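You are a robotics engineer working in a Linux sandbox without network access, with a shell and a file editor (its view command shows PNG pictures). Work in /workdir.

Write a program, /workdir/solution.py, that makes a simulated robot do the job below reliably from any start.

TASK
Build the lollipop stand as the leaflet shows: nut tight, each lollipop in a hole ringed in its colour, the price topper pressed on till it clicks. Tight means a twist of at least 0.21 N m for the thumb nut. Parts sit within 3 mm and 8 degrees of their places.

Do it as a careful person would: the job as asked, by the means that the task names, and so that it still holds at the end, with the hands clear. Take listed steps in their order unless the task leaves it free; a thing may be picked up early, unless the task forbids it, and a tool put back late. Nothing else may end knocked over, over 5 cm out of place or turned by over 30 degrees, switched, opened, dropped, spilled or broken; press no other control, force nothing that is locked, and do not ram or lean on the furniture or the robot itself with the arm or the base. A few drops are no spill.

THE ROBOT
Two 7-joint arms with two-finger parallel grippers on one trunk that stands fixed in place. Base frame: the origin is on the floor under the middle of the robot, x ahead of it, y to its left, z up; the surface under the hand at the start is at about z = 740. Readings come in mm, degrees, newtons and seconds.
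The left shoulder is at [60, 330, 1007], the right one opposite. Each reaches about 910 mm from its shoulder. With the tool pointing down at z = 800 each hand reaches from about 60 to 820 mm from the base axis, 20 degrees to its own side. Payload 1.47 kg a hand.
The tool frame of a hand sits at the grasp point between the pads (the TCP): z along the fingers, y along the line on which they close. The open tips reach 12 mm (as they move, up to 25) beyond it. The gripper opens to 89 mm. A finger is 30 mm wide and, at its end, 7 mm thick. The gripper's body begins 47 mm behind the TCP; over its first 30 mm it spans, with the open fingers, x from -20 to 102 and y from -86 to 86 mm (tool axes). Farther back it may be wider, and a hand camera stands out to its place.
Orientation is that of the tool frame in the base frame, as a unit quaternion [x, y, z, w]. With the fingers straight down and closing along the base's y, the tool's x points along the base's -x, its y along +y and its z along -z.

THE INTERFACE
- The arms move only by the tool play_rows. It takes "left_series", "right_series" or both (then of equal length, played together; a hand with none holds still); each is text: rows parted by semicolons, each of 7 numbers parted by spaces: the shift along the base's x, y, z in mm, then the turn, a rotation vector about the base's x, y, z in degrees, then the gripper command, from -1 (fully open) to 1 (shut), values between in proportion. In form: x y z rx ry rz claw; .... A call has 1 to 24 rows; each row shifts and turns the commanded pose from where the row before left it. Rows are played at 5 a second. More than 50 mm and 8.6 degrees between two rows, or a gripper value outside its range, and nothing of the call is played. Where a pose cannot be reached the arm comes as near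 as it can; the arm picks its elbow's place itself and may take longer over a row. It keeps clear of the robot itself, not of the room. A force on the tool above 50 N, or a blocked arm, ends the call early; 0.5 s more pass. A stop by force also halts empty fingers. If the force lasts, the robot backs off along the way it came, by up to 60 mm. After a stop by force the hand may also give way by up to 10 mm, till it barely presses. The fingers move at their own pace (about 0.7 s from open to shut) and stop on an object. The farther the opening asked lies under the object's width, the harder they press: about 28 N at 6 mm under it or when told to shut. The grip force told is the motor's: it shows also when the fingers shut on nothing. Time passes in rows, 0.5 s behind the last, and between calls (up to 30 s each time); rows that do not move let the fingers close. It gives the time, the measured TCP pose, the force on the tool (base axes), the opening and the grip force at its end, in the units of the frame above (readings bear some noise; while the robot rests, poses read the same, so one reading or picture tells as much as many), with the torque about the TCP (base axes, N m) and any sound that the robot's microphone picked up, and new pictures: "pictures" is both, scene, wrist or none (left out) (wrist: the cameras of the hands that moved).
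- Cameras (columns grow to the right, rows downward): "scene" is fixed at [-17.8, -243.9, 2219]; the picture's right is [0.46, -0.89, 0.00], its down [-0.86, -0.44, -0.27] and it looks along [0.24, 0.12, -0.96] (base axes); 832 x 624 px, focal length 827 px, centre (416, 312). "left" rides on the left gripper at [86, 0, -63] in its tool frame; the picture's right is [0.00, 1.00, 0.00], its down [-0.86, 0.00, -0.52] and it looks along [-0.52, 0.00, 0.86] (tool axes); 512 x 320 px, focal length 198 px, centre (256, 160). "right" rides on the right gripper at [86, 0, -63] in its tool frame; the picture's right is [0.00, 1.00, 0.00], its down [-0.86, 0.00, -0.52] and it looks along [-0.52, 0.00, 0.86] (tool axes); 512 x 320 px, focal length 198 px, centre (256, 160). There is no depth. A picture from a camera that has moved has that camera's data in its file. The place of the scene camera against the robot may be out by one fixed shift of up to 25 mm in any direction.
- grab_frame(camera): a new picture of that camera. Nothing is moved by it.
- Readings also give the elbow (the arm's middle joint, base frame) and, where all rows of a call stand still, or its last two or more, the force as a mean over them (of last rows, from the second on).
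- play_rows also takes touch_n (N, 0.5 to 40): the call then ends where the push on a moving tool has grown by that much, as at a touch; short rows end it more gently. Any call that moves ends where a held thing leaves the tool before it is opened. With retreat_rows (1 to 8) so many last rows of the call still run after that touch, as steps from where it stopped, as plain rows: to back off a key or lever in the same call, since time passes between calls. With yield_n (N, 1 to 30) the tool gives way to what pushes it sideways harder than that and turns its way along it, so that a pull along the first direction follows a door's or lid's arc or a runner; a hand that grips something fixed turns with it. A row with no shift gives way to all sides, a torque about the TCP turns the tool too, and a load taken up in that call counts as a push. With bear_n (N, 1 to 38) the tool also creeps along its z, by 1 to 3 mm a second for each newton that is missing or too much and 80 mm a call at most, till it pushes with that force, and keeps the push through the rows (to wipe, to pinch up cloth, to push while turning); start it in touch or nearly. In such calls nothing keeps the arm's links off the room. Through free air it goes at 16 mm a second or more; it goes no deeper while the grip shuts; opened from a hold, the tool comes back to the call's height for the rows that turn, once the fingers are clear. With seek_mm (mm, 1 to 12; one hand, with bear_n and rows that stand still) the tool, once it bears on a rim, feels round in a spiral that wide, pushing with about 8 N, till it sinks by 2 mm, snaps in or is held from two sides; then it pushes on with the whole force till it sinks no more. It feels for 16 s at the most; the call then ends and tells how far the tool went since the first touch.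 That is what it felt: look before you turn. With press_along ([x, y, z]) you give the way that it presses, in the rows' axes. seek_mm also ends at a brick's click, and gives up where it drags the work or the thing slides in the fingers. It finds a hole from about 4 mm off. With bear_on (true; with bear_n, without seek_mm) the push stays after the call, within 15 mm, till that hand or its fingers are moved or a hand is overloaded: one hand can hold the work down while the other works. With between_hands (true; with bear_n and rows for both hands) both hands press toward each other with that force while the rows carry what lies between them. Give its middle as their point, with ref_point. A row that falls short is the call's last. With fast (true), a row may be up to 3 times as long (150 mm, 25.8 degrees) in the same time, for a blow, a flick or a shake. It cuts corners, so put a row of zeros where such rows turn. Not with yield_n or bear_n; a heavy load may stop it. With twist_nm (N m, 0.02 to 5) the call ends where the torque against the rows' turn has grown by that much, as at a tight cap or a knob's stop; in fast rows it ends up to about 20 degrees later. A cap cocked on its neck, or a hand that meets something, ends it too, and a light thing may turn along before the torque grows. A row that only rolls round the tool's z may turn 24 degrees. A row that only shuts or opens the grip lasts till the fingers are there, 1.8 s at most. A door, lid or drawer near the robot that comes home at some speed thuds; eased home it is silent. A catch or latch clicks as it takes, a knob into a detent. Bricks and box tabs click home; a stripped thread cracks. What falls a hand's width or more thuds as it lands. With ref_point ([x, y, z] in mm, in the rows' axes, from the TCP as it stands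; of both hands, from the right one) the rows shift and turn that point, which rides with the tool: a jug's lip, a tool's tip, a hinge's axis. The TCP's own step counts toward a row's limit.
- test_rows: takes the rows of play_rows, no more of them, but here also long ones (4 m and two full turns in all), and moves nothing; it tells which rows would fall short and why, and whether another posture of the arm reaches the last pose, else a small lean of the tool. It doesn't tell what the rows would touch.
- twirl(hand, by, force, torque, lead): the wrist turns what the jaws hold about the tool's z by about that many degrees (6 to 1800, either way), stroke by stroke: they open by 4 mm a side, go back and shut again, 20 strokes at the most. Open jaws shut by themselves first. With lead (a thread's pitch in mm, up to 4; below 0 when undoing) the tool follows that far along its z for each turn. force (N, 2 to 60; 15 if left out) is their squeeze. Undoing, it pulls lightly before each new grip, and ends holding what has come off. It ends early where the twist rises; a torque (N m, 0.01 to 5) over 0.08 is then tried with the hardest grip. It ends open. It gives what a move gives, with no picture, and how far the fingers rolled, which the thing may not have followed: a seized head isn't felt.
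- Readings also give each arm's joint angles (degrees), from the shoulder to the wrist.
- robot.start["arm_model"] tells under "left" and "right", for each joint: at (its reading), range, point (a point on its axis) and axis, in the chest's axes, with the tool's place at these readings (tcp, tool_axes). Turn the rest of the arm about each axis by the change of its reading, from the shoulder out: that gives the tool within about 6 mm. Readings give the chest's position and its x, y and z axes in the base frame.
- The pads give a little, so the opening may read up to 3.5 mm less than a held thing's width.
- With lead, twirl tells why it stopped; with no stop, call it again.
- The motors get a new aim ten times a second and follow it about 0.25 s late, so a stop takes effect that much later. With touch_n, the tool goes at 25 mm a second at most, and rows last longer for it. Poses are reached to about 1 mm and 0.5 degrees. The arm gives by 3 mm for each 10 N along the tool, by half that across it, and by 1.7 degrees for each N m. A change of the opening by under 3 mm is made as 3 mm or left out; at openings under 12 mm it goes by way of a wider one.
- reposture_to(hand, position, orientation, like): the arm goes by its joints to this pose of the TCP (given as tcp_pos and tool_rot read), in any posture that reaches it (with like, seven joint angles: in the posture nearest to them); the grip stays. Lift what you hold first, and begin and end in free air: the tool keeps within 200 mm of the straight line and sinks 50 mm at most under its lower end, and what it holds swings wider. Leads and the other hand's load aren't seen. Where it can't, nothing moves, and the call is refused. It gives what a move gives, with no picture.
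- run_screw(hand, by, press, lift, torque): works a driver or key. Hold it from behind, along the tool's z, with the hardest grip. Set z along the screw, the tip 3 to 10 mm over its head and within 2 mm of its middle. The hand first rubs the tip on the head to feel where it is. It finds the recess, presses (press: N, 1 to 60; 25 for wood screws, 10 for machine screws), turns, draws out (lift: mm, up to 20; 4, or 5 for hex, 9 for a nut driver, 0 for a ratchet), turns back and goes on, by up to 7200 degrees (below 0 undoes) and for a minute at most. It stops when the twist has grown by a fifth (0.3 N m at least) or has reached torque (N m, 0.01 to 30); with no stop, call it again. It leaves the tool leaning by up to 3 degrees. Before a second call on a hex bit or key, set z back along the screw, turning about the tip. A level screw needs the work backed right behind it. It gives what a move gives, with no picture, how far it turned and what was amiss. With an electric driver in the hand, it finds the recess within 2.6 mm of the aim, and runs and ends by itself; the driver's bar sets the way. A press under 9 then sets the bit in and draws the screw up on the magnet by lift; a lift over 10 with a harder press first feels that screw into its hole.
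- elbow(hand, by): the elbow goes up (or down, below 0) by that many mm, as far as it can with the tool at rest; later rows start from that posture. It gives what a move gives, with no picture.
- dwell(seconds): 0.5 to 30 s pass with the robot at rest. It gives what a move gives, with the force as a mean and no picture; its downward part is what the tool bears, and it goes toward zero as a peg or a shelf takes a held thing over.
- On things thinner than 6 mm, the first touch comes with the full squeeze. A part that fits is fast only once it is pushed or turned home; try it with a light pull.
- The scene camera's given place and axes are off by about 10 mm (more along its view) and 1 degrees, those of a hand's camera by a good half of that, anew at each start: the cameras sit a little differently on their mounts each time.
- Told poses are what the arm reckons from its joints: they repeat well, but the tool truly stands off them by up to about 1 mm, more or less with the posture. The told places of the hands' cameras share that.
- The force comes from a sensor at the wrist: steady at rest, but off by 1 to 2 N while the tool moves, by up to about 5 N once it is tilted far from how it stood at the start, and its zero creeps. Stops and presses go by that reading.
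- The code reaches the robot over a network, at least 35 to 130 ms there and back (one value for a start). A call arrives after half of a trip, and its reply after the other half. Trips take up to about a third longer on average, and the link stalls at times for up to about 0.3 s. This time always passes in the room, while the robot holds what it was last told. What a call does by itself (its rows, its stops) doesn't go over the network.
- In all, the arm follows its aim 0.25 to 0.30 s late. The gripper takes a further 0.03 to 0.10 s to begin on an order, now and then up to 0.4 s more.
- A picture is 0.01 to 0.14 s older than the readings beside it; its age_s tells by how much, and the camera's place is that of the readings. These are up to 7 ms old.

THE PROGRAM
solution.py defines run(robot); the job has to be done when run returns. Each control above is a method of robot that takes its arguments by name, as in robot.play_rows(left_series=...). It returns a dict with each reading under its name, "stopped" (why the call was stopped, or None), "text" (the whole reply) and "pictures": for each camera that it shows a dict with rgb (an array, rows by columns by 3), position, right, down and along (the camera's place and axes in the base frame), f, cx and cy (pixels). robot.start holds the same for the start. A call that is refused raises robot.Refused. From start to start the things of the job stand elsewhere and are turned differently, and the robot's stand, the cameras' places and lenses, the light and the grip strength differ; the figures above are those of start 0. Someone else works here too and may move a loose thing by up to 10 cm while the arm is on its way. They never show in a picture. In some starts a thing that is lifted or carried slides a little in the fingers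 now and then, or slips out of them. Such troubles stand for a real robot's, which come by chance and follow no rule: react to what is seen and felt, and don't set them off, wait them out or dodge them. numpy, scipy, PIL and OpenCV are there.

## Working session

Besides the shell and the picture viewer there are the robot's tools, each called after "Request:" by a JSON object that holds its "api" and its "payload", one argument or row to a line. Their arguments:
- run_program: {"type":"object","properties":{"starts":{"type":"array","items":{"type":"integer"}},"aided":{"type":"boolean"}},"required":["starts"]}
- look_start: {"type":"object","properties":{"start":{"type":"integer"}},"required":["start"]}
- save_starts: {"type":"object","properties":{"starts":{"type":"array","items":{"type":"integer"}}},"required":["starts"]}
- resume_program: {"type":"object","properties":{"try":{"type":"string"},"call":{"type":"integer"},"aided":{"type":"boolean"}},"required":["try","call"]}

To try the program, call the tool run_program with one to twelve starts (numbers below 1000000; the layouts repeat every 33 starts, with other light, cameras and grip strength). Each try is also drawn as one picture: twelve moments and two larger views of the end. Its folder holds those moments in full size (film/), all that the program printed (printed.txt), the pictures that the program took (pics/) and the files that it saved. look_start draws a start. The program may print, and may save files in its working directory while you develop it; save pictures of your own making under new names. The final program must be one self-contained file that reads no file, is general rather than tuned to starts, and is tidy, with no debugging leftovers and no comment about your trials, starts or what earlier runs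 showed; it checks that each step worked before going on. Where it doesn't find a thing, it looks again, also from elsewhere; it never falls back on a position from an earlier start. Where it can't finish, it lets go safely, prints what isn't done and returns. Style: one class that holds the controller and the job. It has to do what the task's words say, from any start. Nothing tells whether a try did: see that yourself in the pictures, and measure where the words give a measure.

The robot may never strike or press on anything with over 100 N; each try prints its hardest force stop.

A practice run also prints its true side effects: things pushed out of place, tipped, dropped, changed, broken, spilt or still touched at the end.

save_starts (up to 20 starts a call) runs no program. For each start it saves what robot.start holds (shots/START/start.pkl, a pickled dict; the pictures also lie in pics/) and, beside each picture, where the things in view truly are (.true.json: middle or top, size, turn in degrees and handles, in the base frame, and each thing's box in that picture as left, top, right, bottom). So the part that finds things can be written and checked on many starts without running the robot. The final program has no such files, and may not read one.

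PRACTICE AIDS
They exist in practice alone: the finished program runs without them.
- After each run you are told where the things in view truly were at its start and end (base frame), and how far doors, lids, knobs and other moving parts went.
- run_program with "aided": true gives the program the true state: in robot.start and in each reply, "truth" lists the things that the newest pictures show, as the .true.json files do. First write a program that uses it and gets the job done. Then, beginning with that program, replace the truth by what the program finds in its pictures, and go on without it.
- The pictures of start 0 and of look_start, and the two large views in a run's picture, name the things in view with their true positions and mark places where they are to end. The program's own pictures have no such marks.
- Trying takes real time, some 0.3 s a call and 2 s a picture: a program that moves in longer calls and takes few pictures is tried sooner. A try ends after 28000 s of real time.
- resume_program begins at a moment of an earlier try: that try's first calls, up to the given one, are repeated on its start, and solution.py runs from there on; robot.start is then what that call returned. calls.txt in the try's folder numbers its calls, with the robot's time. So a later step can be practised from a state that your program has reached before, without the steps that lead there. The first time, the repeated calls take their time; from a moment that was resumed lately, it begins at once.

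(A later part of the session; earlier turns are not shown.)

View /workdir/runs/048_start136/film.png

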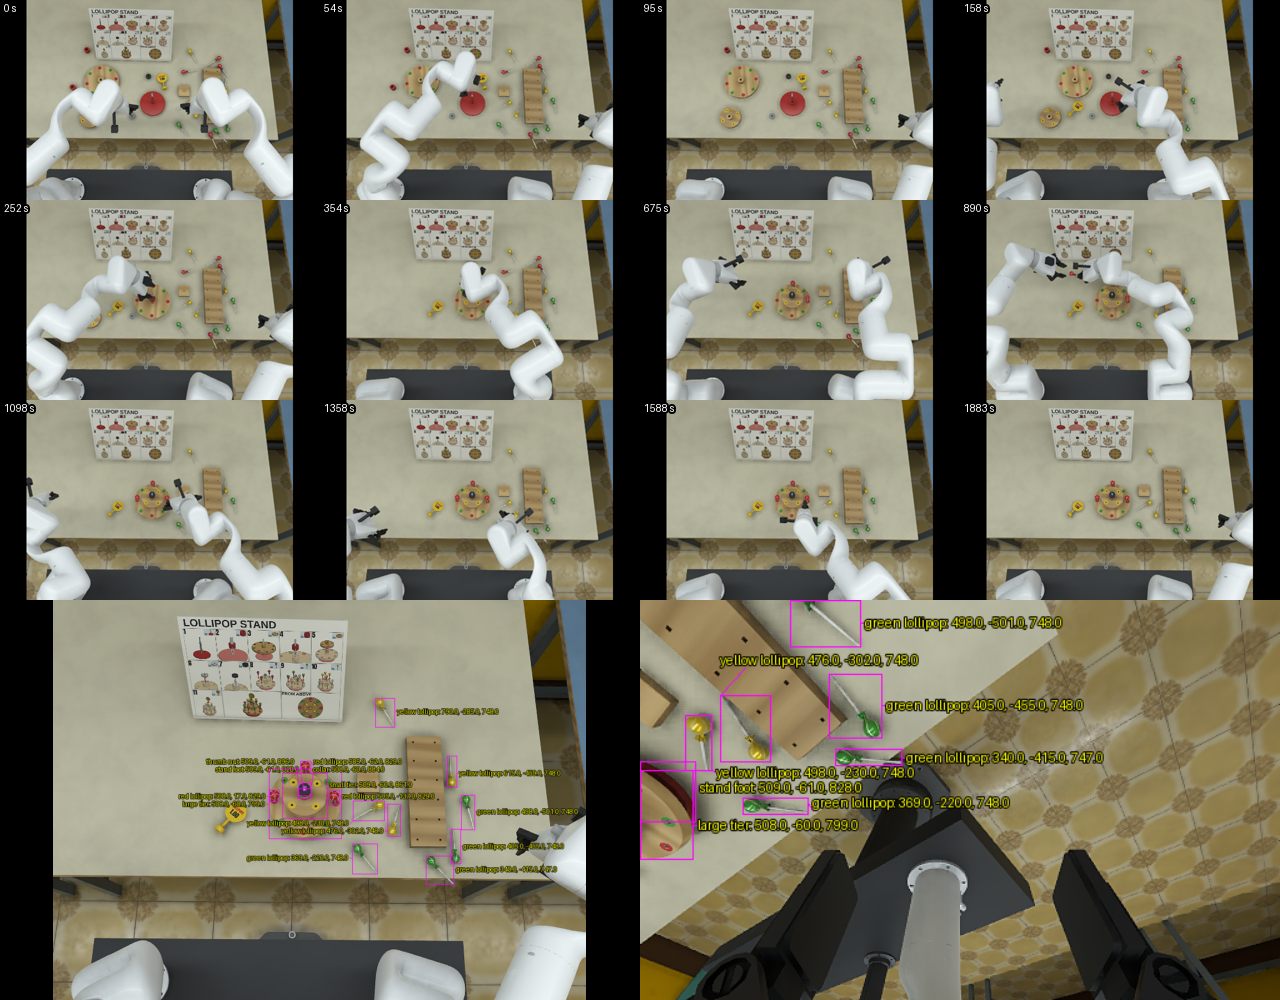

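```bash
cd /workdir && cat src/d_detect.py; sed -n 110,199p src/b_models.py
```

```text
# ---------------------------------------------------------- finding things

WHOLE_TABLE = (vec(140, -740), vec(1040, 860))

# How each kind is searched for: its tone, the heights and outline at which that shows, and the turns to try.
SEARCH = {
    "foot": ("red", [9], polygon(66), [0]),
    "large tier": ("wood", [14], polygon(91), [0]),
    "block": ("wood", [20], oblong(310, 95), range(0, 180, 4)),
    "leaflet": ("pale", [2], oblong(50, 416) + 25 * EX, range(-60, 61, 3)),
    "small tier": ("wood", [14], polygon(55), [0]),
    "peg block": ("wood", [9], oblong(58, 58), range(0, 90, 10)),
    "topper": ("yellow", [5, 16, 28, SIGN], polygon(26), [0]),
    "spacer": ("red", [16], polygon(14), [0]),
    "nut": ("black", [10], polygon(13), [0]),
    "collar": ("pale", [9], polygon(15), [0]),
    **{colour: (colour, [HEAD, 24, 35], polygon(11), [0]) for colour in COLOURS},
}
COUNTS = {**dict.fromkeys(SEARCH, 1), "spacer": 2, **dict.fromkeys(COLOURS, 4)}


def near_edge(views):
    """How far ahead of the robot the table begins."""
    points = grid_points(vec(150, -400), vec(450, 500), 5, TABLE)
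    return points[np.median(shown(views, "table", points), 1) > 0.6, 0, 0].min(initial=350)


def blanked(views, things):
    """The views, with the tones of these things wiped out."""
    copies = []
    for view in views:
        tones = {tone: layer.copy() for tone, layer in view.tones.items()}
        for thing in things:
            printed = thing.kind in ("leaflet", "topper")
            for part, points, _ in outline(view, thing):
                for tone in (*COLOURS, "wood", "black", "pale") if printed else (part.tone,):
                    paint_out(tones[tone], view, points, 3)
            if thing.kind in COLOURS:
                paint_out(tones[thing.kind], view, thing.place + drum(7, 10, 24)[:, :3] @ thing.rot.T, 3)
        copies.append(altered(view, tones=tones))
    return copies


def candidates(views, kind, region, count, level=TABLE):
    """The likeliest places and turns of a kind: where its tone fills its outline and the table shows round it."""
    tone, heights, corners, yaws = SEARCH[kind]
    size = norm(corners).max()
    step = 2.5 if size < 45 else 5.0
    half = int((size + 22) / step)
    best, turns, levels = -1.0, 0.0, 0.0
    for height in heights:
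        grid = grid_points(*region, step, level + height)
        own, ground = shown(views, tone, grid), shown(views, "table" if tone == "wood" else "ground", grid)
        for yaw in yaws:
            inside = np.zeros((2 * half + 1, 2 * half + 1), np.uint8)
            pixels = (corners @ turn(yaw * UP).T)[:, 1::-1] / step + half
            cv2.fillConvexPoly(inside, np.round(16 * pixels).astype(np.int32), 1, shift=4)
            away = cv2.distanceTransform(1 - inside, cv2.DIST_L2, 3) * step
            band = np.float32((away > 6) & (away < 18))
            if kind == "leaflet":
                band *= (np.stack(np.indices(band.shape), -1) - half) @ heading(yaw)[:2] * step < 50
            score = (cv2.filter2D(own, -1, inside / np.float32(inside.sum()))
                     * (0.25 + cv2.filter2D(0.75 * ground - 0.25 * own, -1, band / band.sum())))
            better = score > best
            best, turns, levels = np.maximum(score, best), np.where(better, yaw, turns), np.where(better, height, levels)
    found = []
    while len(found) < count and best.max() > 0.15:
        cell = np.unravel_index(best.argmax(), best.shape)
        found.append((vec(*grid[cell][:2], level + levels[cell]), float(turns[cell])))
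        best[norm(grid - grid[cell]) < 1.8 * norm(corners).min()] = 0
    return found


def stick_merit(views, colour, head, ways):
    """How well a white stick, and the wrapper's twist at its root, show along each of some directions from a head."""
    total, count = 0.0, 1e-6
    for view in views:
        if not visible(view, head[None])[0]:
            continue
        points = head + ways[:, None] * np.r_[np.arange(28, 81, 4.0), 89, 93][:, None]
        sight = points - view.place
        aside = unit(np.cross(ways[:, None], sight)) * np.maximum(4.5, 2.6 * norm(sight) / view.f)[..., None]
        middle, left, right = (2 * sample(view.tones["white"], project(view, points + k * aside)) for k in (0, 1, -1))
        seen = visible(view, points)
        ridge = np.clip(middle - 0.6 * np.maximum(left, right) - 0.4 * np.minimum(left, right), -0.1, 0.5) * seen
        ridge = np.minimum(ridge, np.maximum(middle - np.maximum(left, right), 0) * 3)
        twist = sample(view.tones[colour], project(view, head + ways[:, None] * vec(17, 21)[:, None])).mean(1)
        total = total + ridge[:, :-2].sum(1) - np.maximum(ridge[:, -2:], 0).sum(1) + 1.5 * twist
        count += 14
    return total / count + np.zeros(len(ways))


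def directions(azimuths, elevations):
    az, el = (v.ravel() for v in np.meshgrid(azimuths, elevations))
    return heading(az) * np.cos(np.radians(el))[:, None] + UP * np.sin(np.radians(el))[:, None]


def fit_lollipop(thing, props):
    """Fits a lying lollipop's head, which rests on the table unless it is on a prop, and then finds its stick.

    The stick dips under the table's top only beyond its edge."""
    fit([thing])
    if thing.place[2] < TABLE + HEAD + 4 or norm(props[:, :3] - thing.place).min(initial=np.inf) > HEAD + 4:
        sight = unit(np.mean([unit(thing.place - v.place) for v in thing.views], 0))
        place = thing.place + sight * (TABLE + HEAD - thing.place[2]) / min(sight[2], -0.5)
        thing = altered(fit([altered(thing, place=place, slack=ROUND)], (4, 2, 1.5)), slack=thing.slack)
    ways = directions(np.arange(0, 360, 2.0), RESTING + np.arange(-60 if thing.place[2] > TABLE + 45 else -24, 49, 6))
    for _ in range(2):
        slope, tips = np.degrees(np.arcsin(ways[:, 2])), thing.place + STICK * ways
        beside = tips[:, None] * vec(1, 1, 0) + TABLE * UP + 10 * heading(np.arange(0, 360, 60.0))
        sunk = ramp(TABLE + 1.5 - tips[:, 2], 0, 2) * ramp(shown(thing.views, "ground", beside).mean(1), 0.3, 0.6)
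        merit = stick_merit(thing.views, thing.kind, thing.place, ways)
        merit *= (1 - 0.15 * ramp(np.abs(slope - RESTING), 0, 5)) * (1 - 0.5 * sunk)
        best = merit.argmax()
        thing.rot, thing.stick = frame(ways[best], UP), merit[best]
        ways = directions(azimuth(ways[best]) + np.arange(-3, 3.1, 0.5), slope[best] + np.arange(-6, 6.1, 1.5))
    return thing


def fit_topper(views, near):
    """Tries the topper, lying and standing, round a place where its sign may be, and fits the likeliest."""
    rim = placed(beads(23 * heading(np.arange(0, 360, 45.0))), SIGN * UP, FACING_Y)
    socket = beads(np.r_[8 * heading(np.arange(0, 360, 90.0)) + 7 * UP, [3 * UP, 11 * UP]])
    marks = np.r_[rim, rod(18 * UP, 38 * UP, 0)[::2], socket][:, :3] - SIGN * UP
    lying = np.array([frame(way, np.cross(UP, way)) @ turn(roll * UP)
                      for way in directions(np.arange(0, 360, 8.0), [-20, -7, 7, 20, 35]) for roll in range(0, 180, 30)])
    standing = turn(np.arange(0, 180, 10.0)[:, None] * UP)
    options = [(vec(x, y, z), lying) for x, y, z in product((-7, 0, 7), (-7, 0, 7), (5, 17, 28))]
    options += [(vec(x, y, SIGN), standing) for x, y in product(range(-24, 25, 6), repeat=2)]
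    tries = []
    for shift, rots in options:
        sign = vec(near[0], near[1], TABLE) + shift
        points = sign + marks @ rots.transpose(0, 2, 1)
        merit = shown(views, "yellow", points).mean(1) - (points[..., 2].min(1) < TABLE - 6)
        tries.append((merit.max(), sign, rots[merit.argmax()]))
    tries.sort(key=lambda entry: -entry[0])
    fits = [fit([make_thing("topper", sign - SIGN * rot[:, 2], rot, views)], (10, 7, 5, 3, 2)) for _, sign, rot in tries[:4]]
    return max(fits, key=lambda t: t.support)


def fit_sleeve(views, kind, place):
    """Fits a small round part standing; if it fits badly, also lying on its rim."""
    radius, height = SLEEVES[kind]
    fits = [fit([make_thing(kind, place, views=views)], (10, 5, 3, 2))]
    for way in heading(np.arange(0, 360, 30.0)) if fits[0].support < 0.65 else ():
        lying = make_thing(kind, fits[0].place + radius * UP - height / 2 * way, frame(way, UP), views)
        fits.append(fit([altered(lying, slack=FLAT)], (8, 5, 3, 2)))
    return max(fits, key=lambda t: t.support - 0.1 * tipped(t))


def examine(views, kind, place, yaw, rough=False, level=TABLE, props=()):
    """Fits a kind at a candidate place."""
    views = [v for v in views if visible(v, place + np.r_[0 * UP[None], SEARCH[kind][2]]).any()]
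    if kind == "topper":
        return fit_topper(views, place)
    if kind in COLOURS:
        return fit_lollipop(make_thing(kind, place, views=views), solid_of([t for t in props if t.kind not in COLOURS]))
    place = vec(place[0], place[1], level)
    if kind in SLEEVES:
        return fit_sleeve(views, kind, place)
    if kind in RINGS:
        yaws = np.arange(0, 90, 2.0)
        yaw = yaws[sum(shown(views, colour, place + at @ turn(yaws[:, None] * UP).transpose(0, 2, 1))
                       for colour, at in RINGS[kind]).argmax()]
    return fit([make_thing(kind, place, turn(yaw * UP), views)], (14, 8, 5) if rough else (10, 5, 3, 2))


def credibility(thing):
    """Above 1 where a fit is good enough to be believed; a lollipop whose stick does not show stays near that."""
    return min(thing.support / (0.25 if thing.kind == "leaflet" else 0.4), 1.01 + 2 * max(thing.stick, 0))


def vague(thing):
    return thing.stick < 0.2


def detect(views, kinds, region, known=(), rough=False, level=TABLE):
    """Things of these kinds that the views show in a region of the table, or of a higher level, other than the known ones."""
    found = []
    fresh = blanked(views, known)
    for kind in kinds:
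        wanted = COUNTS[kind] - sum(t.kind == kind for t in known)
        kept = []
        for place, yaw in candidates(fresh, kind, region, 1 if rough else wanted + 5, level) if wanted > 0 else ():
            thing = examine(views, kind, place, yaw, rough, props=[*known, *found])
            if rough or credibility(thing) > 1 and len(thing.views) > 1 and all(apart(thing, t) for t in [*known, *found, *kept]):
                kept.append(thing)
            if sum(credibility(t) > 1.5 for t in kept) >= wanted:
                break
        kept = sorted(kept, key=credibility, reverse=True)[:max(wanted, 0)]
        found += kept
        fresh = blanked(fresh, kept)
    return found


def apart(thing, other):
    """Whether two fits can be two things."""
    a, b = (t.place + 7 * (t.kind == "topper") * t.rot[:, 2] for t in (thing, other))
    return other.kind == "leaflet" or norm(a - b) > 16


def refit(thing, views):
    """A loose thing as new views show it, if it still lies about where it did; else None."""
    level = np.minimum(thing.slack, vec(30, 30, 1, 3, 3, 30))
    seen = altered(thing, views=views, slack=level)
    if thing.kind in COLOURS:
        fit([seen], (5, 3, 2, 1.5))
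        way = thing.rot[:, 2]
        ways = directions(azimuth(way) + np.arange(-24, 24.1, 0.5), [np.degrees(np.arcsin(way[2]))])
        merit = stick_merit(views, thing.kind, seen.place, ways)
        seen.rot, seen.stick = frame(ways[merit.argmax()], UP), merit.max()
    else:
        fit([seen], (6, 4, 2, 1.5))
    believed = credibility(seen) > (1.4 if thing.kind in SLEEVES else 1) and seen.stick > 0.12
    return altered(seen, slack=thing.slack) if believed else None


def shows(lollipop, views):
    """Whether views show a standing lollipop's head about where it belongs; None if that place is out of their sight."""
    head = fit([altered(lollipop, views=views, slack=vec(30, 30, 1, 0.02, 0.02, 0.02))], (12, 8, 4, 2))
    return None if head.sighted < 8 else bool(head.support > 0.25 and norm(head.place - lollipop.place) < 16)


def post_yaw(views, place):
    """The turn of the square post, from where its upright edges show."""
    yaws, offsets = np.arange(0, 90, 0.25), np.arange(-1.5, 1.55, 0.1)
    normals = heading(yaws[:, None] + np.arange(0, 360, 90))
    corners = 5 * (normals + np.roll(normals, 1, 1))
    lateral, merit = np.arange(-12, 12, 0.1), 0.0
    for view in views:
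        eye = (view.place - place) * vec(1, 1, 0)
        side = np.cross(UP, unit(eye))
        points = place + lateral[:, None, None] * side + np.linspace(40, 112, 48)[:, None] * UP
        shades = np.log(sample(view.rgb, project(view, points)) + 0.04).reshape(len(lateral), 6, 8, 3).mean(2)
        edges = np.sqrt(norm(shades[6:] - shades[:-6]) + 0.01).mean(1)
        at = corners @ side * norm(eye) / (norm(eye) - corners @ unit(eye))
        inward = np.minimum(at.max(1, keepdims=True) - at, at - at.min(1, keepdims=True))
        facing = normals @ eye > 5
        weight = (inward == 0) + 0.7 * (facing & np.roll(facing, 1, 1)) * ramp(inward, 0.5, 2)
        strength = np.interp(at + offsets[:, None, None], lateral[3:-3], edges) - np.median(edges)
        merit = merit + (strength * weight).sum(2).max(0)
    return yaws[merit.argmax()]


def held_stick(view, head, expected):
    """The direction of a held lollipop's stick, from a view in the tool frame, and how clearly its tip shows."""
    best, tone = expected, view.tones["stick"]
    for span, step in ((24, 0.6), (1.2, 0.1)):
        pitch, roll = (v.ravel() for v in np.meshgrid(*[np.arange(-span, span + step / 2, step)] * 2))
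        ways = turn(np.c_[roll / 2, pitch, 0 * roll]) @ best
        shaft = head + ways[:, None] * (STICK - vec(2, 4, 6, 9, 12, 16))[:, None]
        side = unit(np.cross(ways, shaft[:, 0] - view.place))
        onward = unit(np.cross(shaft[:, 0] - view.place, side))
        end = head + STICK * ways + 2 * np.cross(ways, side) * np.sign(np.sum(np.cross(ways, side) * onward, 1))[:, None]
        flanks = sample(tone, project(view, shaft[..., None, :] + side[:, None, None] * vec(-3.2, -1, 1, 3.2)[:, None]))
        brink = sample(tone, project(view, end[:, None] + onward[:, None] * vec(-2, -1, 1, 2)[:, None]))
        ridge = np.minimum(flanks[..., 1] - flanks[..., 0], flanks[..., 2] - flanks[..., 3]).mean(1)
        drop = brink @ vec(1, 1, -1, -1) / 2
        merit = np.sqrt(np.maximum(ridge, 0) * np.maximum(drop, 0)) * np.exp(-(norm(ways - expected) / 0.3) ** 2)
        best = ways[merit.argmax()]
    return best, merit.max()
LOOSE = vec(30, 30, 30, 30, 30, 30)
ROLLING = vec(30, 30, 10, 0.02, 0.02, 0.02)


def tier(name, radius, height):
    parts = [prism("wood", polygon(radius + 0.5), -1, 16, spacing=8, trust=0.02)]
    parts += [spot(colour, 9.25, 0, at) for colour, at in RINGS[name]]
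    return parts, np.r_[drum(radius, 0, 16), drum(16, 16, height)], FLAT


def lollipop(colour):
    return [ball(colour, HEAD - 0.7)], np.r_[beads(0 * UP, HEAD), rod(15 * UP, 20 * UP, 5), rod(24 * UP, 80.5 * UP, 2)], ROLLING


# Each kind's parts as they look, its solid, and its slack. Upright things have their origin on the table,
# a lollipop in its head with z along the stick, the topper in its socket's mouth with z toward the sign.
MODELS = {
    "foot": ([prism("red", polygon(67.5), 0, 9, spacing=6)],
             np.r_[drum(68, 0, 13), rod(16 * UP, 128 * UP, 7), rod(128 * UP, 172 * UP, 4.5)], ROUND),
    "large tier": tier("large tier", 92, 42),
    "small tier": tier("small tier", 56, 38),
    "block": ([prism("wood", oblong(310, 95), 0, 23, spacing=8, trust=0.1)]
              + [prism("dark", oblong(4.5, 4.5), 23, 23, (x, y, 0), trust=0.5)
                 for x in np.arange(-137.5, 140, 55) for y in (-30, 30)],
              np.r_[slab(310, 95, 23), slab(310, 95, 12, 7)], FLAT),
    "peg block": ([prism("wood", oblong(58.5, 58.5), 0, 11, trust=0.1)],
                  np.r_[slab(58.5, 58.5, 11), rod(14 * UP, 21 * UP, 4)], FLAT),
    "leaflet": ([prism("pale", oblong(1, 416), 0, 310, axes=LEANING, spacing=12, trust=0.01),
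                 prism("pale", oblong(185, 416), 0, 1, (92, 0, 0), spacing=12, trust=0.01)],
                placed(slab(320, 420, 0, 12) + vec(-160, 0, 0, 2), 0 * UP, LEANING @ turn(90 * EY)), FLAT),
    "topper": ([prism("yellow", polygon(12.5, 28), 0, 14, bevel=(2, 2)), prism("yellow", polygon(4), 16, 41),
                prism("yellow", polygon(28.2), -2.2, 2.2, SIGN * UP, FACING_Y)],
               np.r_[drum(12.5, 0, 14), rod(14 * UP, 42 * UP, 4), placed(drum(26, 0, 0) + vec(0, 0, 0, 2.3), SIGN * UP, FACING_Y)],
               LOOSE),
    "spacer": ([prism("red", polygon(15), 0, 22), spot("dark", 7.7, 22)], drum(15, 0, 22), ROUND),
    "collar": ([spot("pale", 16, 9), spot("dark", 4.3, 9)], drum(16, 0, 9), ROUND),
    "nut": ([prism("black", polygon(14.7), 0, 14)], drum(15, 0, 14), ROUND),
    **{colour: lollipop(colour) for colour in COLOURS},
}


def make_thing(kind, place, rot=np.eye(3), views=()):
    parts, solid, slack = MODELS[kind]
    return SimpleNamespace(kind=kind, place=np.array(place, float), rot=rot, parts=parts, solid=solid, slack=slack,
                           views=list(views), sighted=0, support=0.0, stick=1.0)


def altered(thing, **changes):
    return SimpleNamespace(**{**vars(thing), **changes})


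def tipped(thing):
    return thing.kind in SLEEVES and thing.rot[2, 2] < 0.5


def on_socket(thing):
    return thing.kind == "topper" and thing.rot[2, 2] > 0.9


def solid_of(things):
    return np.concatenate([np.zeros((0, 4))] + [placed(t.solid, t.place, t.rot) for t in things])


def distance(thing, other):
    return cKDTree(solid_of([thing])[:, :3]).query(solid_of([other])[:, :3])[0].min()


# ------------------------------------------------------------- the gripper

FINGER_BOXES = 8
CAMERA = vec(86, 0, -63)
MOUNT_SLACK = vec(5, 5, 12, 0.6, 0.6, 0.6)


def tip_reach(gap):
    """How far the finger tips stand out beyond the TCP."""
    return np.interp(gap, [0, 20, 35, 50, 70, FULL_GAP], [25, 25, 24, 22, 18, 12])


def gripper_boxes(gap):
    """Boxes round the gripper, in the tool frame, each as its low and its high corner."""
    inner, tip = gap / 2, tip_reach(gap)
    finger = [((-15, inner, tip - 12), (15, inner + 7, tip)),
              ((-15, inner, tip - 34), (15, inner + 13.5, tip - 12)),
              ((-16, inner, tip - 52), (16, inner + 24, tip - 34)),
              ((-19, inner, -75), (19, min(inner + 52, 86), tip - 52))]
    mirrored = [((low[0], -high[1], low[2]), (high[0], -low[1], high[2])) for low, high in finger]
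    body = [((-21, -53, -80), (36, 53, -47)), ((-30, -55, -115), (38, 55, -80)), ((-45, -55, -260), (45, 55, -115)),
            ((-58, -17, -119), (-30, 17, -81)), ((36, -17, -125), (90, 17, -85)), ((71, -18, -97), (113, 18, -60))]
    return np.array(finger + mirrored + body, float)
```

```bash
cd /workdir && ls runs/048_start136/pics | awk -F_ '{print $1}' | uniq | tr '\n' ' ' | cut -c1-900; echo; cat dev/lab.py | head -80; grep -h "^red\|^## survey\|red\[ *3[0-5]" runs/024_start37/log.txt | head -8 | cut -c1-300; ls runs | grep -E "start(4|37|70|103|136)$"
```

```text
000 003 004 005 007 008 010 018 022 024 028 032 043 056 063 087 098 099 100 102 103 104 110 118 130 137 152 162 165 173 184 189 191 193 196 200 209 216 218 227 240 243 254 265 266 273 279 292 305 306 312 313 320 326 336 337 338 339 340 341 346 356 357 358 359 360 361 367 378 379 380 381 382 383 384 386 387 388 389 390 391 392 393 394 395 396 403 407 409 411 414 418 422 424 426 428 432 435 440 452 466 467 473 480 481 482 483 485 486 487 488 489 490 491 492 493 494 495 496 497 498 504 507 509 511 517 521 527 529 531 533 537 540 546 547 548 549 550 551 552 553 554 555 556 557 559 560 561 562 563 564 569 572 574 576 582 586 591 593 595 597 600 603 609 610 611 612 613 614 615 617 618 619 620 621 622 623 624 625 626 627 634 636 639 641 647 652 656 658 660 662 665 668 674 675 676 677 678 679 680 681 683 684 685 686 687 688 689 690 691 692 697 700 702 704 710 714 718 721 723 725 728 731 738 739 

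import pickle,glob,time,sys
for _f in sorted(glob.glob('/workdir/src/[a-l]_*.py')): exec(compile(open(_f).read(),_f,'exec'))
np.set_printoptions(precision=2,suppress=True,linewidth=170)
def rec_view(p,mount=np.zeros(6)):
    h=p['hand']; st=p['st']
    return make_view(p,h,(np.array(st[h+'_tcp_pos']),Rotation.from_quat(st[h+'_tool_rot']).as_matrix()),st[h+'_finger_gap'],mount)
def load_survey(s):
    D=pickle.load(open(sorted(glob.glob(f'/workdir/runs/01[5-7]_start{s}/views.pkl'))[-1],'rb'))
    V=[rec_view(p) for p in D['views']]
    bal={h:table_colour([v for v in V[:12] if v.hand==h]) for h in HANDS}
    for v in V: find_tones(v,bal[v.hand])
    return V,D
def draw(view,things,scale=1,extra=None):
    im=cv2.resize(view.rgb.clip(0,255).astype(np.uint8),None,fx=scale,fy=scale,interpolation=cv2.INTER_CUBIC)
    for t in things:
        for tone,pts,out in outline(view,t):
            for q in ((project(view,pts)+0.5)*scale-0.5):
                if 0<=q[0]<im.shape[1]-1 and 0<=q[1]<im.shape[0]-1: im[int(round(q[1])),int(round(q[0]))]=(0,0,255)
        if getattr(t,'kind','') in ('red','green','yellow'):
            a,b=((project(view,t.place+np.outer([60,82.5],t.rot[:,2]))+0.5)*scale-0.5).round().astype(int)
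            cv2.line(im,tuple(map(int,a)),tuple(map(int,b)),(255,0,255),1)
    if extra is not None:
        for q in ((project(view,extra)+0.5)*scale-0.5):
            if 0<=q[0]<im.shape[1]-1 and 0<=q[1]<im.shape[0]-1: im[int(round(q[1])),int(round(q[0]))]=(255,0,255)
    return im
def crop(view,things,point,mm,size=300,extra=None):
    c=project(view,point); d=((point-view.place)@view.rot)[2]; sc=size/(2*mm*view.f/d)
    M=np.array([[sc,0,size/2-sc*c[0]],[0,sc,size/2-sc*c[1]]]); im=cv2.warpAffine(np.float32(view.rgb),M,(size,size),flags=cv2.INTER_CUBIC).clip(0,255).astype(np.uint8)
    def dots(P,col):
        for q in project(view,P)*sc+M[:,2]:
            if 0<=q[0]<size-1 and 0<=q[1]<size-1: im[int(q[1]):int(q[1])+2,int(q[0]):int(q[0])+2]=col
    for t in things:
        for tone,pts,out in outline(view,t): dots(pts,(0,0,255))
        if getattr(t,'kind','') in ('red','green','yellow'): dots(t.place+np.outer([30,45,60,82.5],t.rot[:,2]),(255,0,255))
    if extra is not None: dots(extra,(0,255,255))
    return im
def sheet(ims,cols,f='/workdir/tmp/a.png'):
    ims=list(ims); ims+= [np.zeros_like(ims[0])]*(-len(ims)%cols)
    cv2.imwrite(f,np.vstack([np.hstack(ims[i:i+cols]) for i in range(0,len(ims),cols)])[...,::-1])
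def edge_cost(views,t,reach=3):
    E=[];n=0
    for v in views:
        for part,p,o in outline(v,t):
            ok=visible(v,p)
            if ok.sum()<3: continue
            off,good,sl=find_edges(v,part.tone,p[ok],o[ok],reach); E.append(off[good]/norm(sl[good]))
    return np.concatenate(E)
def solve_dims(views,t,build,d,refit,reach=4,n=6):
    d=np.array(d,float)
    def cost(d):
        t.parts=build(d); e=edge_cost(views,t,reach); return np.mean(np.log1p((e/0.8)**2))
    from scipy.optimize import minimize
    for it in range(n):
        d=minimize(cost,d,method='Nelder-Mead',options=dict(maxfev=25*len(d),initial_simplex=np.vstack([d,d+1.5*np.eye(len(d))]))).x
        c=cost(d); refit()
    return d,c
CAL0={'left':np.array([-1.09,2.97,12.08,.624,-.082,.589]),'right':np.array([2.8,1.6,5.35,.11,-.353,.275])}
def load_shots(run):
    V=[]
    for f in sorted(glob.glob('/workdir/runs/%s*/shot*.pkl'%run)):
        p=pickle.load(open(f,'rb')); v=rec_view(p,CAL0[p['hand']]); v.tag=p['tag']; mount_view(v,CAL0[v.hand]); V.append(v)
    for h in HANDS:
        W=[v for v in V if v.hand==h]
        if W:
            bal=table_colour(W)
            for v in W: find_tones(v,bal)
    return V
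def found_pts(v,t,reach=3):
    E=[]
    for part,p,o in outline(v,t):
        ok=visible(v,p)
        if ok.sum()<3: continue
        off,good,sl=find_edges(v,part.tone,p[ok],o[ok],reach); n=sl.copy(); sc=norm(n[:,:2]); n[:,2]=0
        E.append((p[ok]+(off/sc**2)[:,None]*n@v.rot.T)[good])
    return np.concatenate(E) if E else None
VERBOSE=False
CALIBRATING=('foot','large tier','small tier','block','spacer','collar','nut')
def survey(V):
    m={h:np.zeros(6) for h in HANDS}
    big=detect(V,('foot','large tier','block'),WHOLE_TABLE,rough=True)
      red[ 344.3 -361.9  752.5] az-149 el-7 s0.81 st0.25
## pick red[ 344.3 -361.9  752.5] az-149 el-7 s0.81 grasp(right [ 307.7 -383.9  766.5] lean[0. 0. 0.] yaw-149 o26 w4.0 c2.3) @244
015_start37
024_start37
038_start103
048_start136
```

```bash
cd /workdir && for a in "136 64 72" "149 43 51" "134 554 564" "161 230 238" "161 420 432" "161 444 454" "164 359 369" "164 466 478" "152 470 480"; do set -- $a; echo "=== $1"; ./lg 048_start$1 $2 $3 | cut -c1-230; done
```

```text
=== 136
 65 128.9 r19 r [308.4,-560.1,1040.4] g42.9 F[-0.1,0.6,0.9] 
 66 130.5 elbow r0 by=300 r [309.1,-560.3,1039.8] g42.9 F[-0.1,0.9,0.5] right hand out of reach, approached as far as the arm can: row 1
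 68 136.9 r24 [pic] l [618.7,215.6,862.7] g50.5 F[-0.2,0.1,-0.1] 
 69 138.0 r1 l [619.2,215.1,820.0] g50.5 F[-0.3,0.0,0.0] 
 70 140.1 r7 touch_n=5 l [619.7,214.5,787.8] g50.5 F[-0.2,-0.1,0.2] 
 71 141.1 r1 l [619.6,214.6,787.6] g22.4 F[-0.3,-0.1,0.3] 
!! SETBACK the fingers did not close on the large tier
# free_hands @71
 72 142.2 r1 l [619.6,214.7,787.6] g37.3 F[-0.3,0.0,0.2] 
=== 149
 43 83.8 r1 l [428.5,108.3,787.9] g50.0 F[0.1,0.6,0.2] 
 44 86.0 r8 [pic] l [428.8,108.8,961.1] g50.0 F[0.3,0.7,-0.2] 
## check_stand left @44
 => check_stand foot[431. 121.7 740. ] yaw2.7 s0.97 cpu0.0
# thread large tier 38 (30,34) @44
## sight_stand left @44
 => sight_stand foot[431. 121.7 740. ] yaw2.7 s0.97 (foot[431. 121.7 740. ] yaw2.7 s0.97) [-4.7 -3.7 -6.7 0.2 -0.2 -0.2] cpu0.0
## pick large tier[623.8 252.6 740. ] yaw86.7 s0.92 grasp(left [616.7 244.1 788.6] lean[ 23. -19.3 0. ] yaw50 o50 w32.0 c0.0) @44
 47 92.8 r9 [pic] l [616.9,243.5,862.9] g50.0 F[0.4,0.2,0.3] 
 48 93.8 r1 l [616.8,243.3,820.0] g50.0 F[0.4,0.1,0.2] 
 49 95.8 r7 touch_n=5 l [616.7,243.9,788.5] g50.0 F[0.2,0.1,0.1] 
 50 96.8 r1 l [616.6,243.7,788.4] g21.9 F[0.4,0.1,0.1] 
!! SETBACK the fingers did not close on the large tier
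# free_hands @50
 51 97.8 r1 l [616.6,243.7,788.4] g36.7 F[0.3,0.0,0.2] 
=== 134
 555 1028.4 r20 l [311.2,559.1,1039.8] g38.1 F[1.0,0.2,0.5] stops so far: 1, the hardest at 50 N
 557 1031.3 r7 [pic] r [411.1,-438.0,842.4] g44.0 F[-0.1,-0.1,0.1] stops so far: 1, the hardest at 50 N
 558 1032.3 r1 r [411.1,-438.0,842.4] g25.9 F[-0.2,-0.1,0.0] stops so far: 1, the hardest at 50 N
 559 1033.2 r1 r [410.7,-440.2,799.7] g25.9 F[-0.2,-0.4,-0.1] stops so far: 1, the hardest at 50 N
 560 1035.2 r7 touch_n=5 r [410.3,-441.5,766.7] g25.9 F[-0.1,0.1,0.0] stops so far: 1, the hardest at 50 N
 561 1036.4 r1 r [410.1,-441.5,766.5] g4.0 F[-0.2,0.2,0.1] stops so far: 1, the hardest at 50 N
 562 1037.4 r2 r [409.8,-441.4,778.7] g4.0 F[-0.3,0.1,-0.2] stops so far: 1, the hardest at 50 N
 563 1038.7 r3 r [409.2,-441.1,841.9] g0.0 F[-0.4,-0.1,0.3] stops so far: 1, the hardest at 50 N | stopped in row 3 (right hand): the held thing left the tool; the commanded pose is now the 
!! SETBACK the yellow has slipped out of the right hand
# free_hands @563
 564 1040.0 r1 l [311.5,558.6,1039.4] g49.9 F[1.1,0.1,0.4] stops so far: 1, the hardest at 50 N
=== 161
 230 516.9 r4 [pic] l [497.0,258.6,924.5] g38.0 F[-0.2,-0.4,-0.2] 
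# plant red @230
## pick red[ 614.1 -313. 777.7] az48 el-19 s0.63 grasp(right [ 656.5 -262.6 772.2] lean[-23.2 9.9 0. ] yaw-131 o16 w4.0 c8.7) @230
 232 521.9 r9 l [308.9,560.3,1039.2] g38.0 F[0.0,-0.2,-0.3] 
 234 526.0 r13 [pic] r [656.7,-261.9,846.9] g44.0 F[0.0,-0.2,-0.3] 
 235 527.0 r1 r [657.2,-262.4,847.4] g16.0 F[0.2,-0.2,-0.3] 
 236 527.8 r1 r [659.1,-261.8,806.2] g16.0 F[0.0,-0.1,0.8] 
 237 529.8 r7 touch_n=5 r [656.3,-264.3,780.2] g16.0 F[0.2,-0.3,0.3] T
!! SETBACK the fingers met something on their way to the red
# free_hands @237
 238 531.6 r1 l [308.8,561.4,1039.1] g50.0 F[-0.3,0.2,0.0] 
=== 161
 421 843.5 r22 l [307.3,564.1,1040.0] g38.0 F[0.0,-0.7,0.1] 
 423 847.5 r16 [pic] r [745.0,-85.7,843.6] g44.0 F[0.3,-0.7,0.2] 
 424 849.3 r1 r [744.1,-86.3,843.1] g26.0 F[0.3,-0.7,0.1] 
 425 851.0 r1 r [744.9,-85.8,802.4] g26.0 F[0.4,-0.4,-0.3] 
 426 853.8 r7 touch_n=5 r [744.3,-86.6,768.8] g26.0 F[0.3,-0.5,0.0] 
 427 855.0 r1 r [744.3,-86.7,768.7] g4.0 F[0.3,-0.5,-0.2] 
 428 856.1 r2 r [744.7,-86.3,781.0] g4.0 F[0.4,-0.6,-0.3] 
 429 857.3 r3 r [743.1,-86.0,843.3] g4.0 F[0.4,-0.7,-0.4] 
 => pick ['green[-42. -0. 16.1] az-0 el8 s0.78'] cpu0.2
## hand_over right 0 pose([ 0. 0. -15.] lean[0. 0. 0.] yaw-8) @429
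 431 862.9 r22 r [633.7,-42.2,843.9] g0.0 F[0.4,-0.7,-0.5] stopped in row 22 (right hand): the held thing left the tool; the commanded pose is now the measured one
!! SETBACK the green has slipped out of the right hand
# free_hands @431
 432 863.9 r1 l [307.6,563.3,1039.9] g50.0 F[-0.1,-0.2,-0.1] 
=== 161
 444 892.1 r7 r [309.3,-558.3,1039.4] g88.8 F[0.6,-0.7,-0.4] 
 445 893.0 elbow r0 by=300 l [566.4,184.5,1010.5] g88.8 F[0.4,-0.1,-1.2] left hand out of reach, approached as far as the arm can: row 1
 447 895.3 r8 [pic] l [631.0,-65.6,840.5] g44.0 F[-0.1,0.0,0.1] 
 448 897.1 r1 l [630.9,-67.0,841.5] g26.0 F[0.0,-0.4,0.1] 
 449 897.9 r1 l [631.8,-66.3,801.8] g26.0 F[0.4,-0.2,1.1] 
 450 899.9 r7 touch_n=5 l [632.4,-68.9,765.9] g26.0 F[0.1,-0.3,0.0] 
 451 900.9 r1 l [632.4,-68.9,766.8] g4.0 F[-0.1,0.0,0.2] 
 452 901.8 r2 l [632.9,-69.0,778.3] g4.0 F[-0.6,0.0,-0.1] 
 453 903.1 r3 l [632.9,-69.0,841.7] g0.0 F[-0.1,-0.6,0.2] stopped in row 3 (left hand): the held thing left the tool; the commanded pose is now the measured one
!! SETBACK the green has slipped out of the left hand
# free_hands @453
 454 904.1 r1 l [632.9,-69.0,841.7] g14.8 F[-0.1,-0.4,0.2] 
=== 164
 360 736.8 r14 l [309.5,563.7,1040.1] g38.1 F[-0.3,-0.4,0.1] 
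 362 741.1 r17 [pic] r [541.6,48.5,842.4] g44.0 F[-0.9,0.2,-0.2] 
 363 742.1 r1 r [542.6,47.8,842.6] g25.9 F[-0.2,0.1,-0.8] 
 364 743.1 r1 r [542.8,47.7,800.3] g25.9 F[-0.2,0.3,-0.7] 
 365 745.1 r7 touch_n=5 r [541.6,46.6,767.8] g25.9 F[0.1,0.2,-0.8] 
 366 746.2 r1 r [541.7,46.6,767.7] g4.0 F[0.1,0.2,-0.6] 
 367 747.2 r2 r [541.9,46.4,780.4] g4.0 F[-0.2,0.1,-1.0] 
 368 748.4 r3 r [541.4,46.2,843.1] g0.0 F[-0.3,0.4,-0.4] stopped in row 3 (right hand): the held thing left the tool; the commanded pose is now the measured one
!! SETBACK the green has slipped out of the right hand
# free_hands @368
 369 749.4 r1 l [310.3,563.3,1039.7] g49.9 F[-0.3,-0.3,0.2] 
=== 164
 467 916.7 r16 [pic] r [588.7,-310.8,839.8] g44.0 F[-0.2,-0.2,-0.6] 
 468 917.7 r1 r [588.1,-311.7,840.1] g25.9 F[-0.1,0.1,-0.5] 
 469 918.7 r1 r [587.6,-311.6,796.9] g25.9 F[-0.5,0.0,-0.4] 
 470 920.6 r7 touch_n=5 r [588.8,-311.7,765.4] g25.9 F[-0.2,-0.4,-0.2] 
 471 921.6 r1 r [588.7,-311.7,765.3] g4.0 F[-0.5,-0.3,-0.6] 
 472 922.6 r2 r [588.5,-311.1,777.5] g4.0 F[-0.5,0.0,-1.1] 
 473 923.8 r3 r [588.6,-311.5,840.4] g4.0 F[-0.6,-0.1,-1.1] 
 => pick ['yellow[43.2 -0. 12.6] az-180 el8 s0.75'] cpu0.2
## hand_over right 0 pose([ 0. 0. -15.] lean[0. 0. 0.] yaw-0) @473
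 475 926.8 r6 r [634.6,-91.5,889.1] g4.0 F[-0.6,-0.3,-0.7] 
 477 930.2 r15 l [593.7,64.3,962.8] g45.1 F[-0.2,-0.3,0.0] heard: thud | stopped in row 14 (right hand): the held thing left the tool; the commanded pose is now the measured one
!! SETBACK the yellow has slipped out of the right hand
# free_hands @477
 478 931.2 r1 l [593.9,64.6,962.3] g49.9 F[-0.4,-0.2,0.5] 
=== 152
 470 926.0 r1 l [532.8,216.3,871.7] g24.9 F[2.8,0.9,0.2] 
 471 927.3 r1 r [533.7,158.7,842.4] g26.1 F[-0.1,0.2,-0.9] 
 472 928.7 r4 r [533.2,119.1,887.0] g26.1 F[0.3,0.4,-1.2] 
 476 933.2 r18 r [308.9,-561.4,1040.0] g26.1 F[0.2,-0.2,-0.6] 
 => hand_over ['yellow[ 0. 0. 15.] az0 el90 s0.78'] cpu0.7
 479 935.0 r24 l [529.3,212.5,990.3] g15.1 F[0.5,0.6,0.2] heard: thud, thud | stopped in row 4 (left hand): the held thing left the tool; the commanded pose is now the measured one
!! SETBACK the yellow has slipped out of the left hand
# free_hands @479
 480 936.0 r1 l [529.5,212.7,990.4] g29.9 F[0.6,0.2,0.4] 
```

```bash
cd /workdir && grep "## pick large" runs/048_start136/log.txt runs/048_start149/log.txt | cut -c1-150; n=$(grep -m1 "passed its limit" runs/048_start134/log.txt | awk '{print $1}'); ./lg 048_start134 $((n-8)) $((n+5)) | cut -c1-330; grep -c "passed its limit" runs/0[2-4]*/log.txt | grep -v ":0"
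```

```text
runs/048_start136/log.txt:## pick large tier[628.6 220.4 740. ] yaw10.6 s0.92 grasp(left [620.1 213.2 788.6] lean[ 19.3 -23.    0. ] yaw40 o50 w32.0 c
runs/048_start136/log.txt:## pick large tier[631.1 144.5 740. ] yaw10.9 s0.92 grasp(left [639.7 151.6 788.6] lean[-19.3  23.    0. ] yaw-140 o50 w32.0
runs/048_start149/log.txt:## pick large tier[623.8 252.6 740. ] yaw86.7 s0.92 grasp(left [616.7 244.1 788.6] lean[ 23.  -19.3   0. ] yaw50 o50 w32.0 c
runs/048_start149/log.txt:## pick large tier[649.3 198.2 740. ] yaw-1.9 s0.93 grasp(left [656.5 206.7 788.6] lean[-23.   19.3   0. ] yaw-130 o50 w32.0
 76 133.1 r9 [pic] l [571.4,45.1,977.2] g32.0 F[-1.1,-0.5,-3.2] 
## check_stand left @76
 => check_stand foot[578.9 57. 740. ] yaw82.2 s0.95 cpu0.0
## lower left 38 82.2 @76
 77 134.2 r2 l [571.6,45.9,965.4] g32.0 F[-1.0,-0.5,-2.9] 
 78 135.2 r2 l [572.3,47.1,965.3] g32.0 F[-0.9,-0.6,-3.3] 
 79 136.8 r5 touch_n=4 l [572.5,46.7,956.1] g32.0 F[-0.9,-0.6,-2.9] 
 80 138.8 r7 touch_n=4 l [572.1,46.2,924.4] g32.0 F[-1.1,-0.5,-2.8] 
 81 141.2 r9 touch_n=4 l [572.3,46.8,897.0] g32.0 F[-0.8,-0.1,-2.8] 
 82 143.8 r14 touch_n=4 l [572.4,47.1,858.5] g32.0 F[-0.3,0.2,-3.4] T
 83 150.1 r4 bear_n=5 seek_mm=2 l [572.2,47.4,824.8] g32.0 F[-0.8,-0.7,-2.9] the left tool went since the first touch: [0.0, 0.4, -0.6] | stops so far: 1, the hardest at 50 N | stopped in ro
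 84 151.4 r6 touch_n=4 l [572.7,47.5,824.6] g32.0 F[-0.9,-0.8,-2.4] stops so far: 1, the hardest at 50 N | T
 => lower ['large tier[13.9 0. 46.9] yaw151.9 s0.87'] cpu0.0
 85 152.5 r1 l [573.0,47.3,824.9] g50.4 F[-0.8,-0.6,0.5] stops so far: 1, the hardest at 50 N
 86 154.5 r7 [pic] l [572.5,48.1,960.6] g50.4 F[-1.0,-0.6,0.4] stops so far: 1, the hardest at 50 N
## check_stand left @86
 => check_stand large tier[578.9 57. 778. ] yaw82.4 s0.00 cpu0.0
# thread spacer 80 (27,31) @86
## sight_stand left @86
 => sight_stand foot[578.9 57. 740. ] yaw82.2 s0.95 (foot[578.9 57. 740. ] yaw82.2 s0.95,large tier[578.9 57. 778. ] yaw82.4 s0.00) [ 2.3 3.8 12.3 -0.5 0.1 0. ] cpu0.0
## pick spacer[664.7 359.3 740. ] yaw0.0 s0.92 grasp(left [659.6 350.6 770.5] lean[ 23.4 -13.5 0. ] yaw60 o50 w29.7 c0.0) @86
runs/028_start59/log.txt:1
runs/032_start97/log.txt:1
runs/048_start134/log.txt:1
runs/048_start136/log.txt:1
```

```bash
cd /workdir && python - <<'EOF'
import glob,re
for f in sorted(glob.glob('runs/0[2-4]*/log.txt')):
    L=open(f).read().split('\n')
    if not L[0].startswith('# survey @0'): continue
    last=None
    for i,l in enumerate(L):
        if l.startswith('## pick'): last=l
        if re.search(r'SETBACK the fingers (did not close on|met something on their way to) the (red|green|yellow)',l):
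            nxt=next((m for m in L[i:] if m.startswith('## pick')),'')
            print(f.split('/')[1],l[22:40],'|',last[8:118],'\n      ->',nxt[8:118])
EOF
grep -n "mishaps" -B3 -A4 src/a_geometry.py
```

```text
025_start40  met something on  | red[ 264.1 -222.1  752.5] az-27 el-7 s0.80 grasp(left [ 302.3 -241.2  766.5] lean[0. 0. 0.] yaw153 o26 w4.0 c0 
      -> red[354.7 217.4 752.5] az-70 el-7 s0.83 grasp(right [369.2 177.3 766.5] lean[0. 0. 0.] yaw-70 o26 w4.0 c0.3) @
028_start59  met something on  | green[ 355.9 -231.1  752.5] az-151 el-7 s0.74 grasp(left [ 301.2 -261.4  766.5] lean[0. 0. 0.] yaw-151 o26 w4. 
      -> green[ 356.  -231.4  752.5] az-152 el-7 s0.68 grasp(left [ 318.5 -251.8  766.5] lean[0. 0. 0.] yaw29 o16 w4.0 
028_start59  met something on  | yellow[ 500.2 -137.3  752.5] az-102 el3 s0.75 grasp(left [ 491.3 -179.3  766.5] lean[0. 0. 0.] yaw78 o26 w4.0  
      -> yellow[ 500.  -137.2  752.5] az-101 el6 s0.75 grasp(right [ 491.8 -179.2  768. ] lean[0. 0. 0.] yaw-101 o26 w4
028_start60  met something on  | green[ 700.8 -172.2  752.5] az-174 el-7 s0.63 grasp(right [ 658.5 -177.   766.5] lean[0. 0. 0.] yaw-174 o26 w4 
      -> green[603.1 -47.2 752.5] az33 el-7 s0.67 grasp(right [639.7 -25.3 768.6] lean[6.7 4.3 0. ] yaw-148 o26 w4.0 c1
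032_start92  met something on  | green[ 356.7 -230.7  752.5] az-151 el-7 s0.68 grasp(left [ 319.5 -251.3  766.5] lean[0. 0. 0.] yaw-151 o16 w4. 
      -> green[ 356.6 -230.9  752.5] az-151 el-7 s0.72 grasp(left [ 319.3 -251.5  766.5] lean[0. 0. 0.] yaw29 o16 w4.0 
032_start97  did not close on  | red[ 270.5 -206.5  752.5] az-128 el-7 s0.68 grasp(right [ 247.8 -242.8  769.7] lean[ 9.5 12.7  0. ] yaw54 o16  
      -> red[ 267.5 -203.6  752.5] az-130 el-7 s0.73 grasp(right [ 243.5 -239.   769.7] lean[10.  12.3  0. ] yaw52 o16 
048_start136  did not close on  | red[ 344.2 -360.4  752.5] az-153 el-7 s0.67 grasp(right [ 306.2 -379.7  766.5] lean[0. 0. 0.] yaw-153 o26 w4.0 
      -> red[ 335.5 -351.6  752.5] az-129 el-7 s0.77 grasp(right [ 309.8 -385.7  768.6] lean[4.9 6.2 0. ] yaw52 o26 w4.
048_start136  did not close on  | red[ 335.5 -351.6  752.5] az-129 el-7 s0.77 grasp(right [ 309.8 -385.7  768.6] lean[4.9 6.2 0. ] yaw52 o26 w4. 
      -> red[ 335.6 -351.4  752.5] az-130 el-7 s0.75 grasp(right [ 309.4 -385.   768.6] lean[5.  6.1 0. ] yaw-129 o26 w
048_start136  did not close on  | red[ 335.6 -351.4  752.5] az-130 el-7 s0.75 grasp(right [ 309.4 -385.   768.6] lean[5.  6.1 0. ] yaw-129 o26 w 
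      -> red[ 728.4 -430.   752.5] az-142 el-7 s0.66 grasp(right [ 687.  -462.3  766.5] lean[0. 0. 0.] yaw-142 o26 w4.0
048_start161  met something on  | red[ 614.1 -313.   777.7] az48 el-19 s0.63 grasp(right [ 656.5 -262.6  772.2] lean[-23.2   9.9   0. ] yaw-131  
      -> red[ 728.5 -370.   752.5] az-36 el-7 s0.75 grasp(right [ 761.7 -391.1  770.9] lean[-13.2  -5.4   0. ] yaw146 o
84-
85-def arm_from_model(model, chest, chest_axes):
86-    return SimpleNamespace(
87:        mishaps=[],
88-        at=np.radians(model["at"]),
89-        points=np.array(model["point"]) @ chest_axes + chest,
90-        axes=unit(np.array(model["axis"]) @ chest_axes),
91-        tcp=np.array(model["tcp"]) @ chest_axes + chest,
--
148-    strain = np.stack([(roll - 100) / 25, (50 - elbow) / 25, (elbow - 155) / 15, (30 - bend) / 15,
149-                       (twist - 75) / 30, (bend - 130) / 20, (290 - apart_by) / 25], 1)
150-    cost = (np.maximum(strain, 0) ** 2).sum(1)
151:    for place, rot in arm.mishaps:
152-        cost += 6 * np.exp(-(norm(places - place) / 30) ** 2 - (norm(rotvec(rots @ rot.T)) / 22) ** 2)
153-    unfit = (error > 5e-3) | (roll > 135) | (elbow < 22) | (elbow > 174) | (bend < 10) | (twist > 125) | (apart_by < 230)
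154-    return joints, np.where(unfit, np.inf, cost)
155-
```

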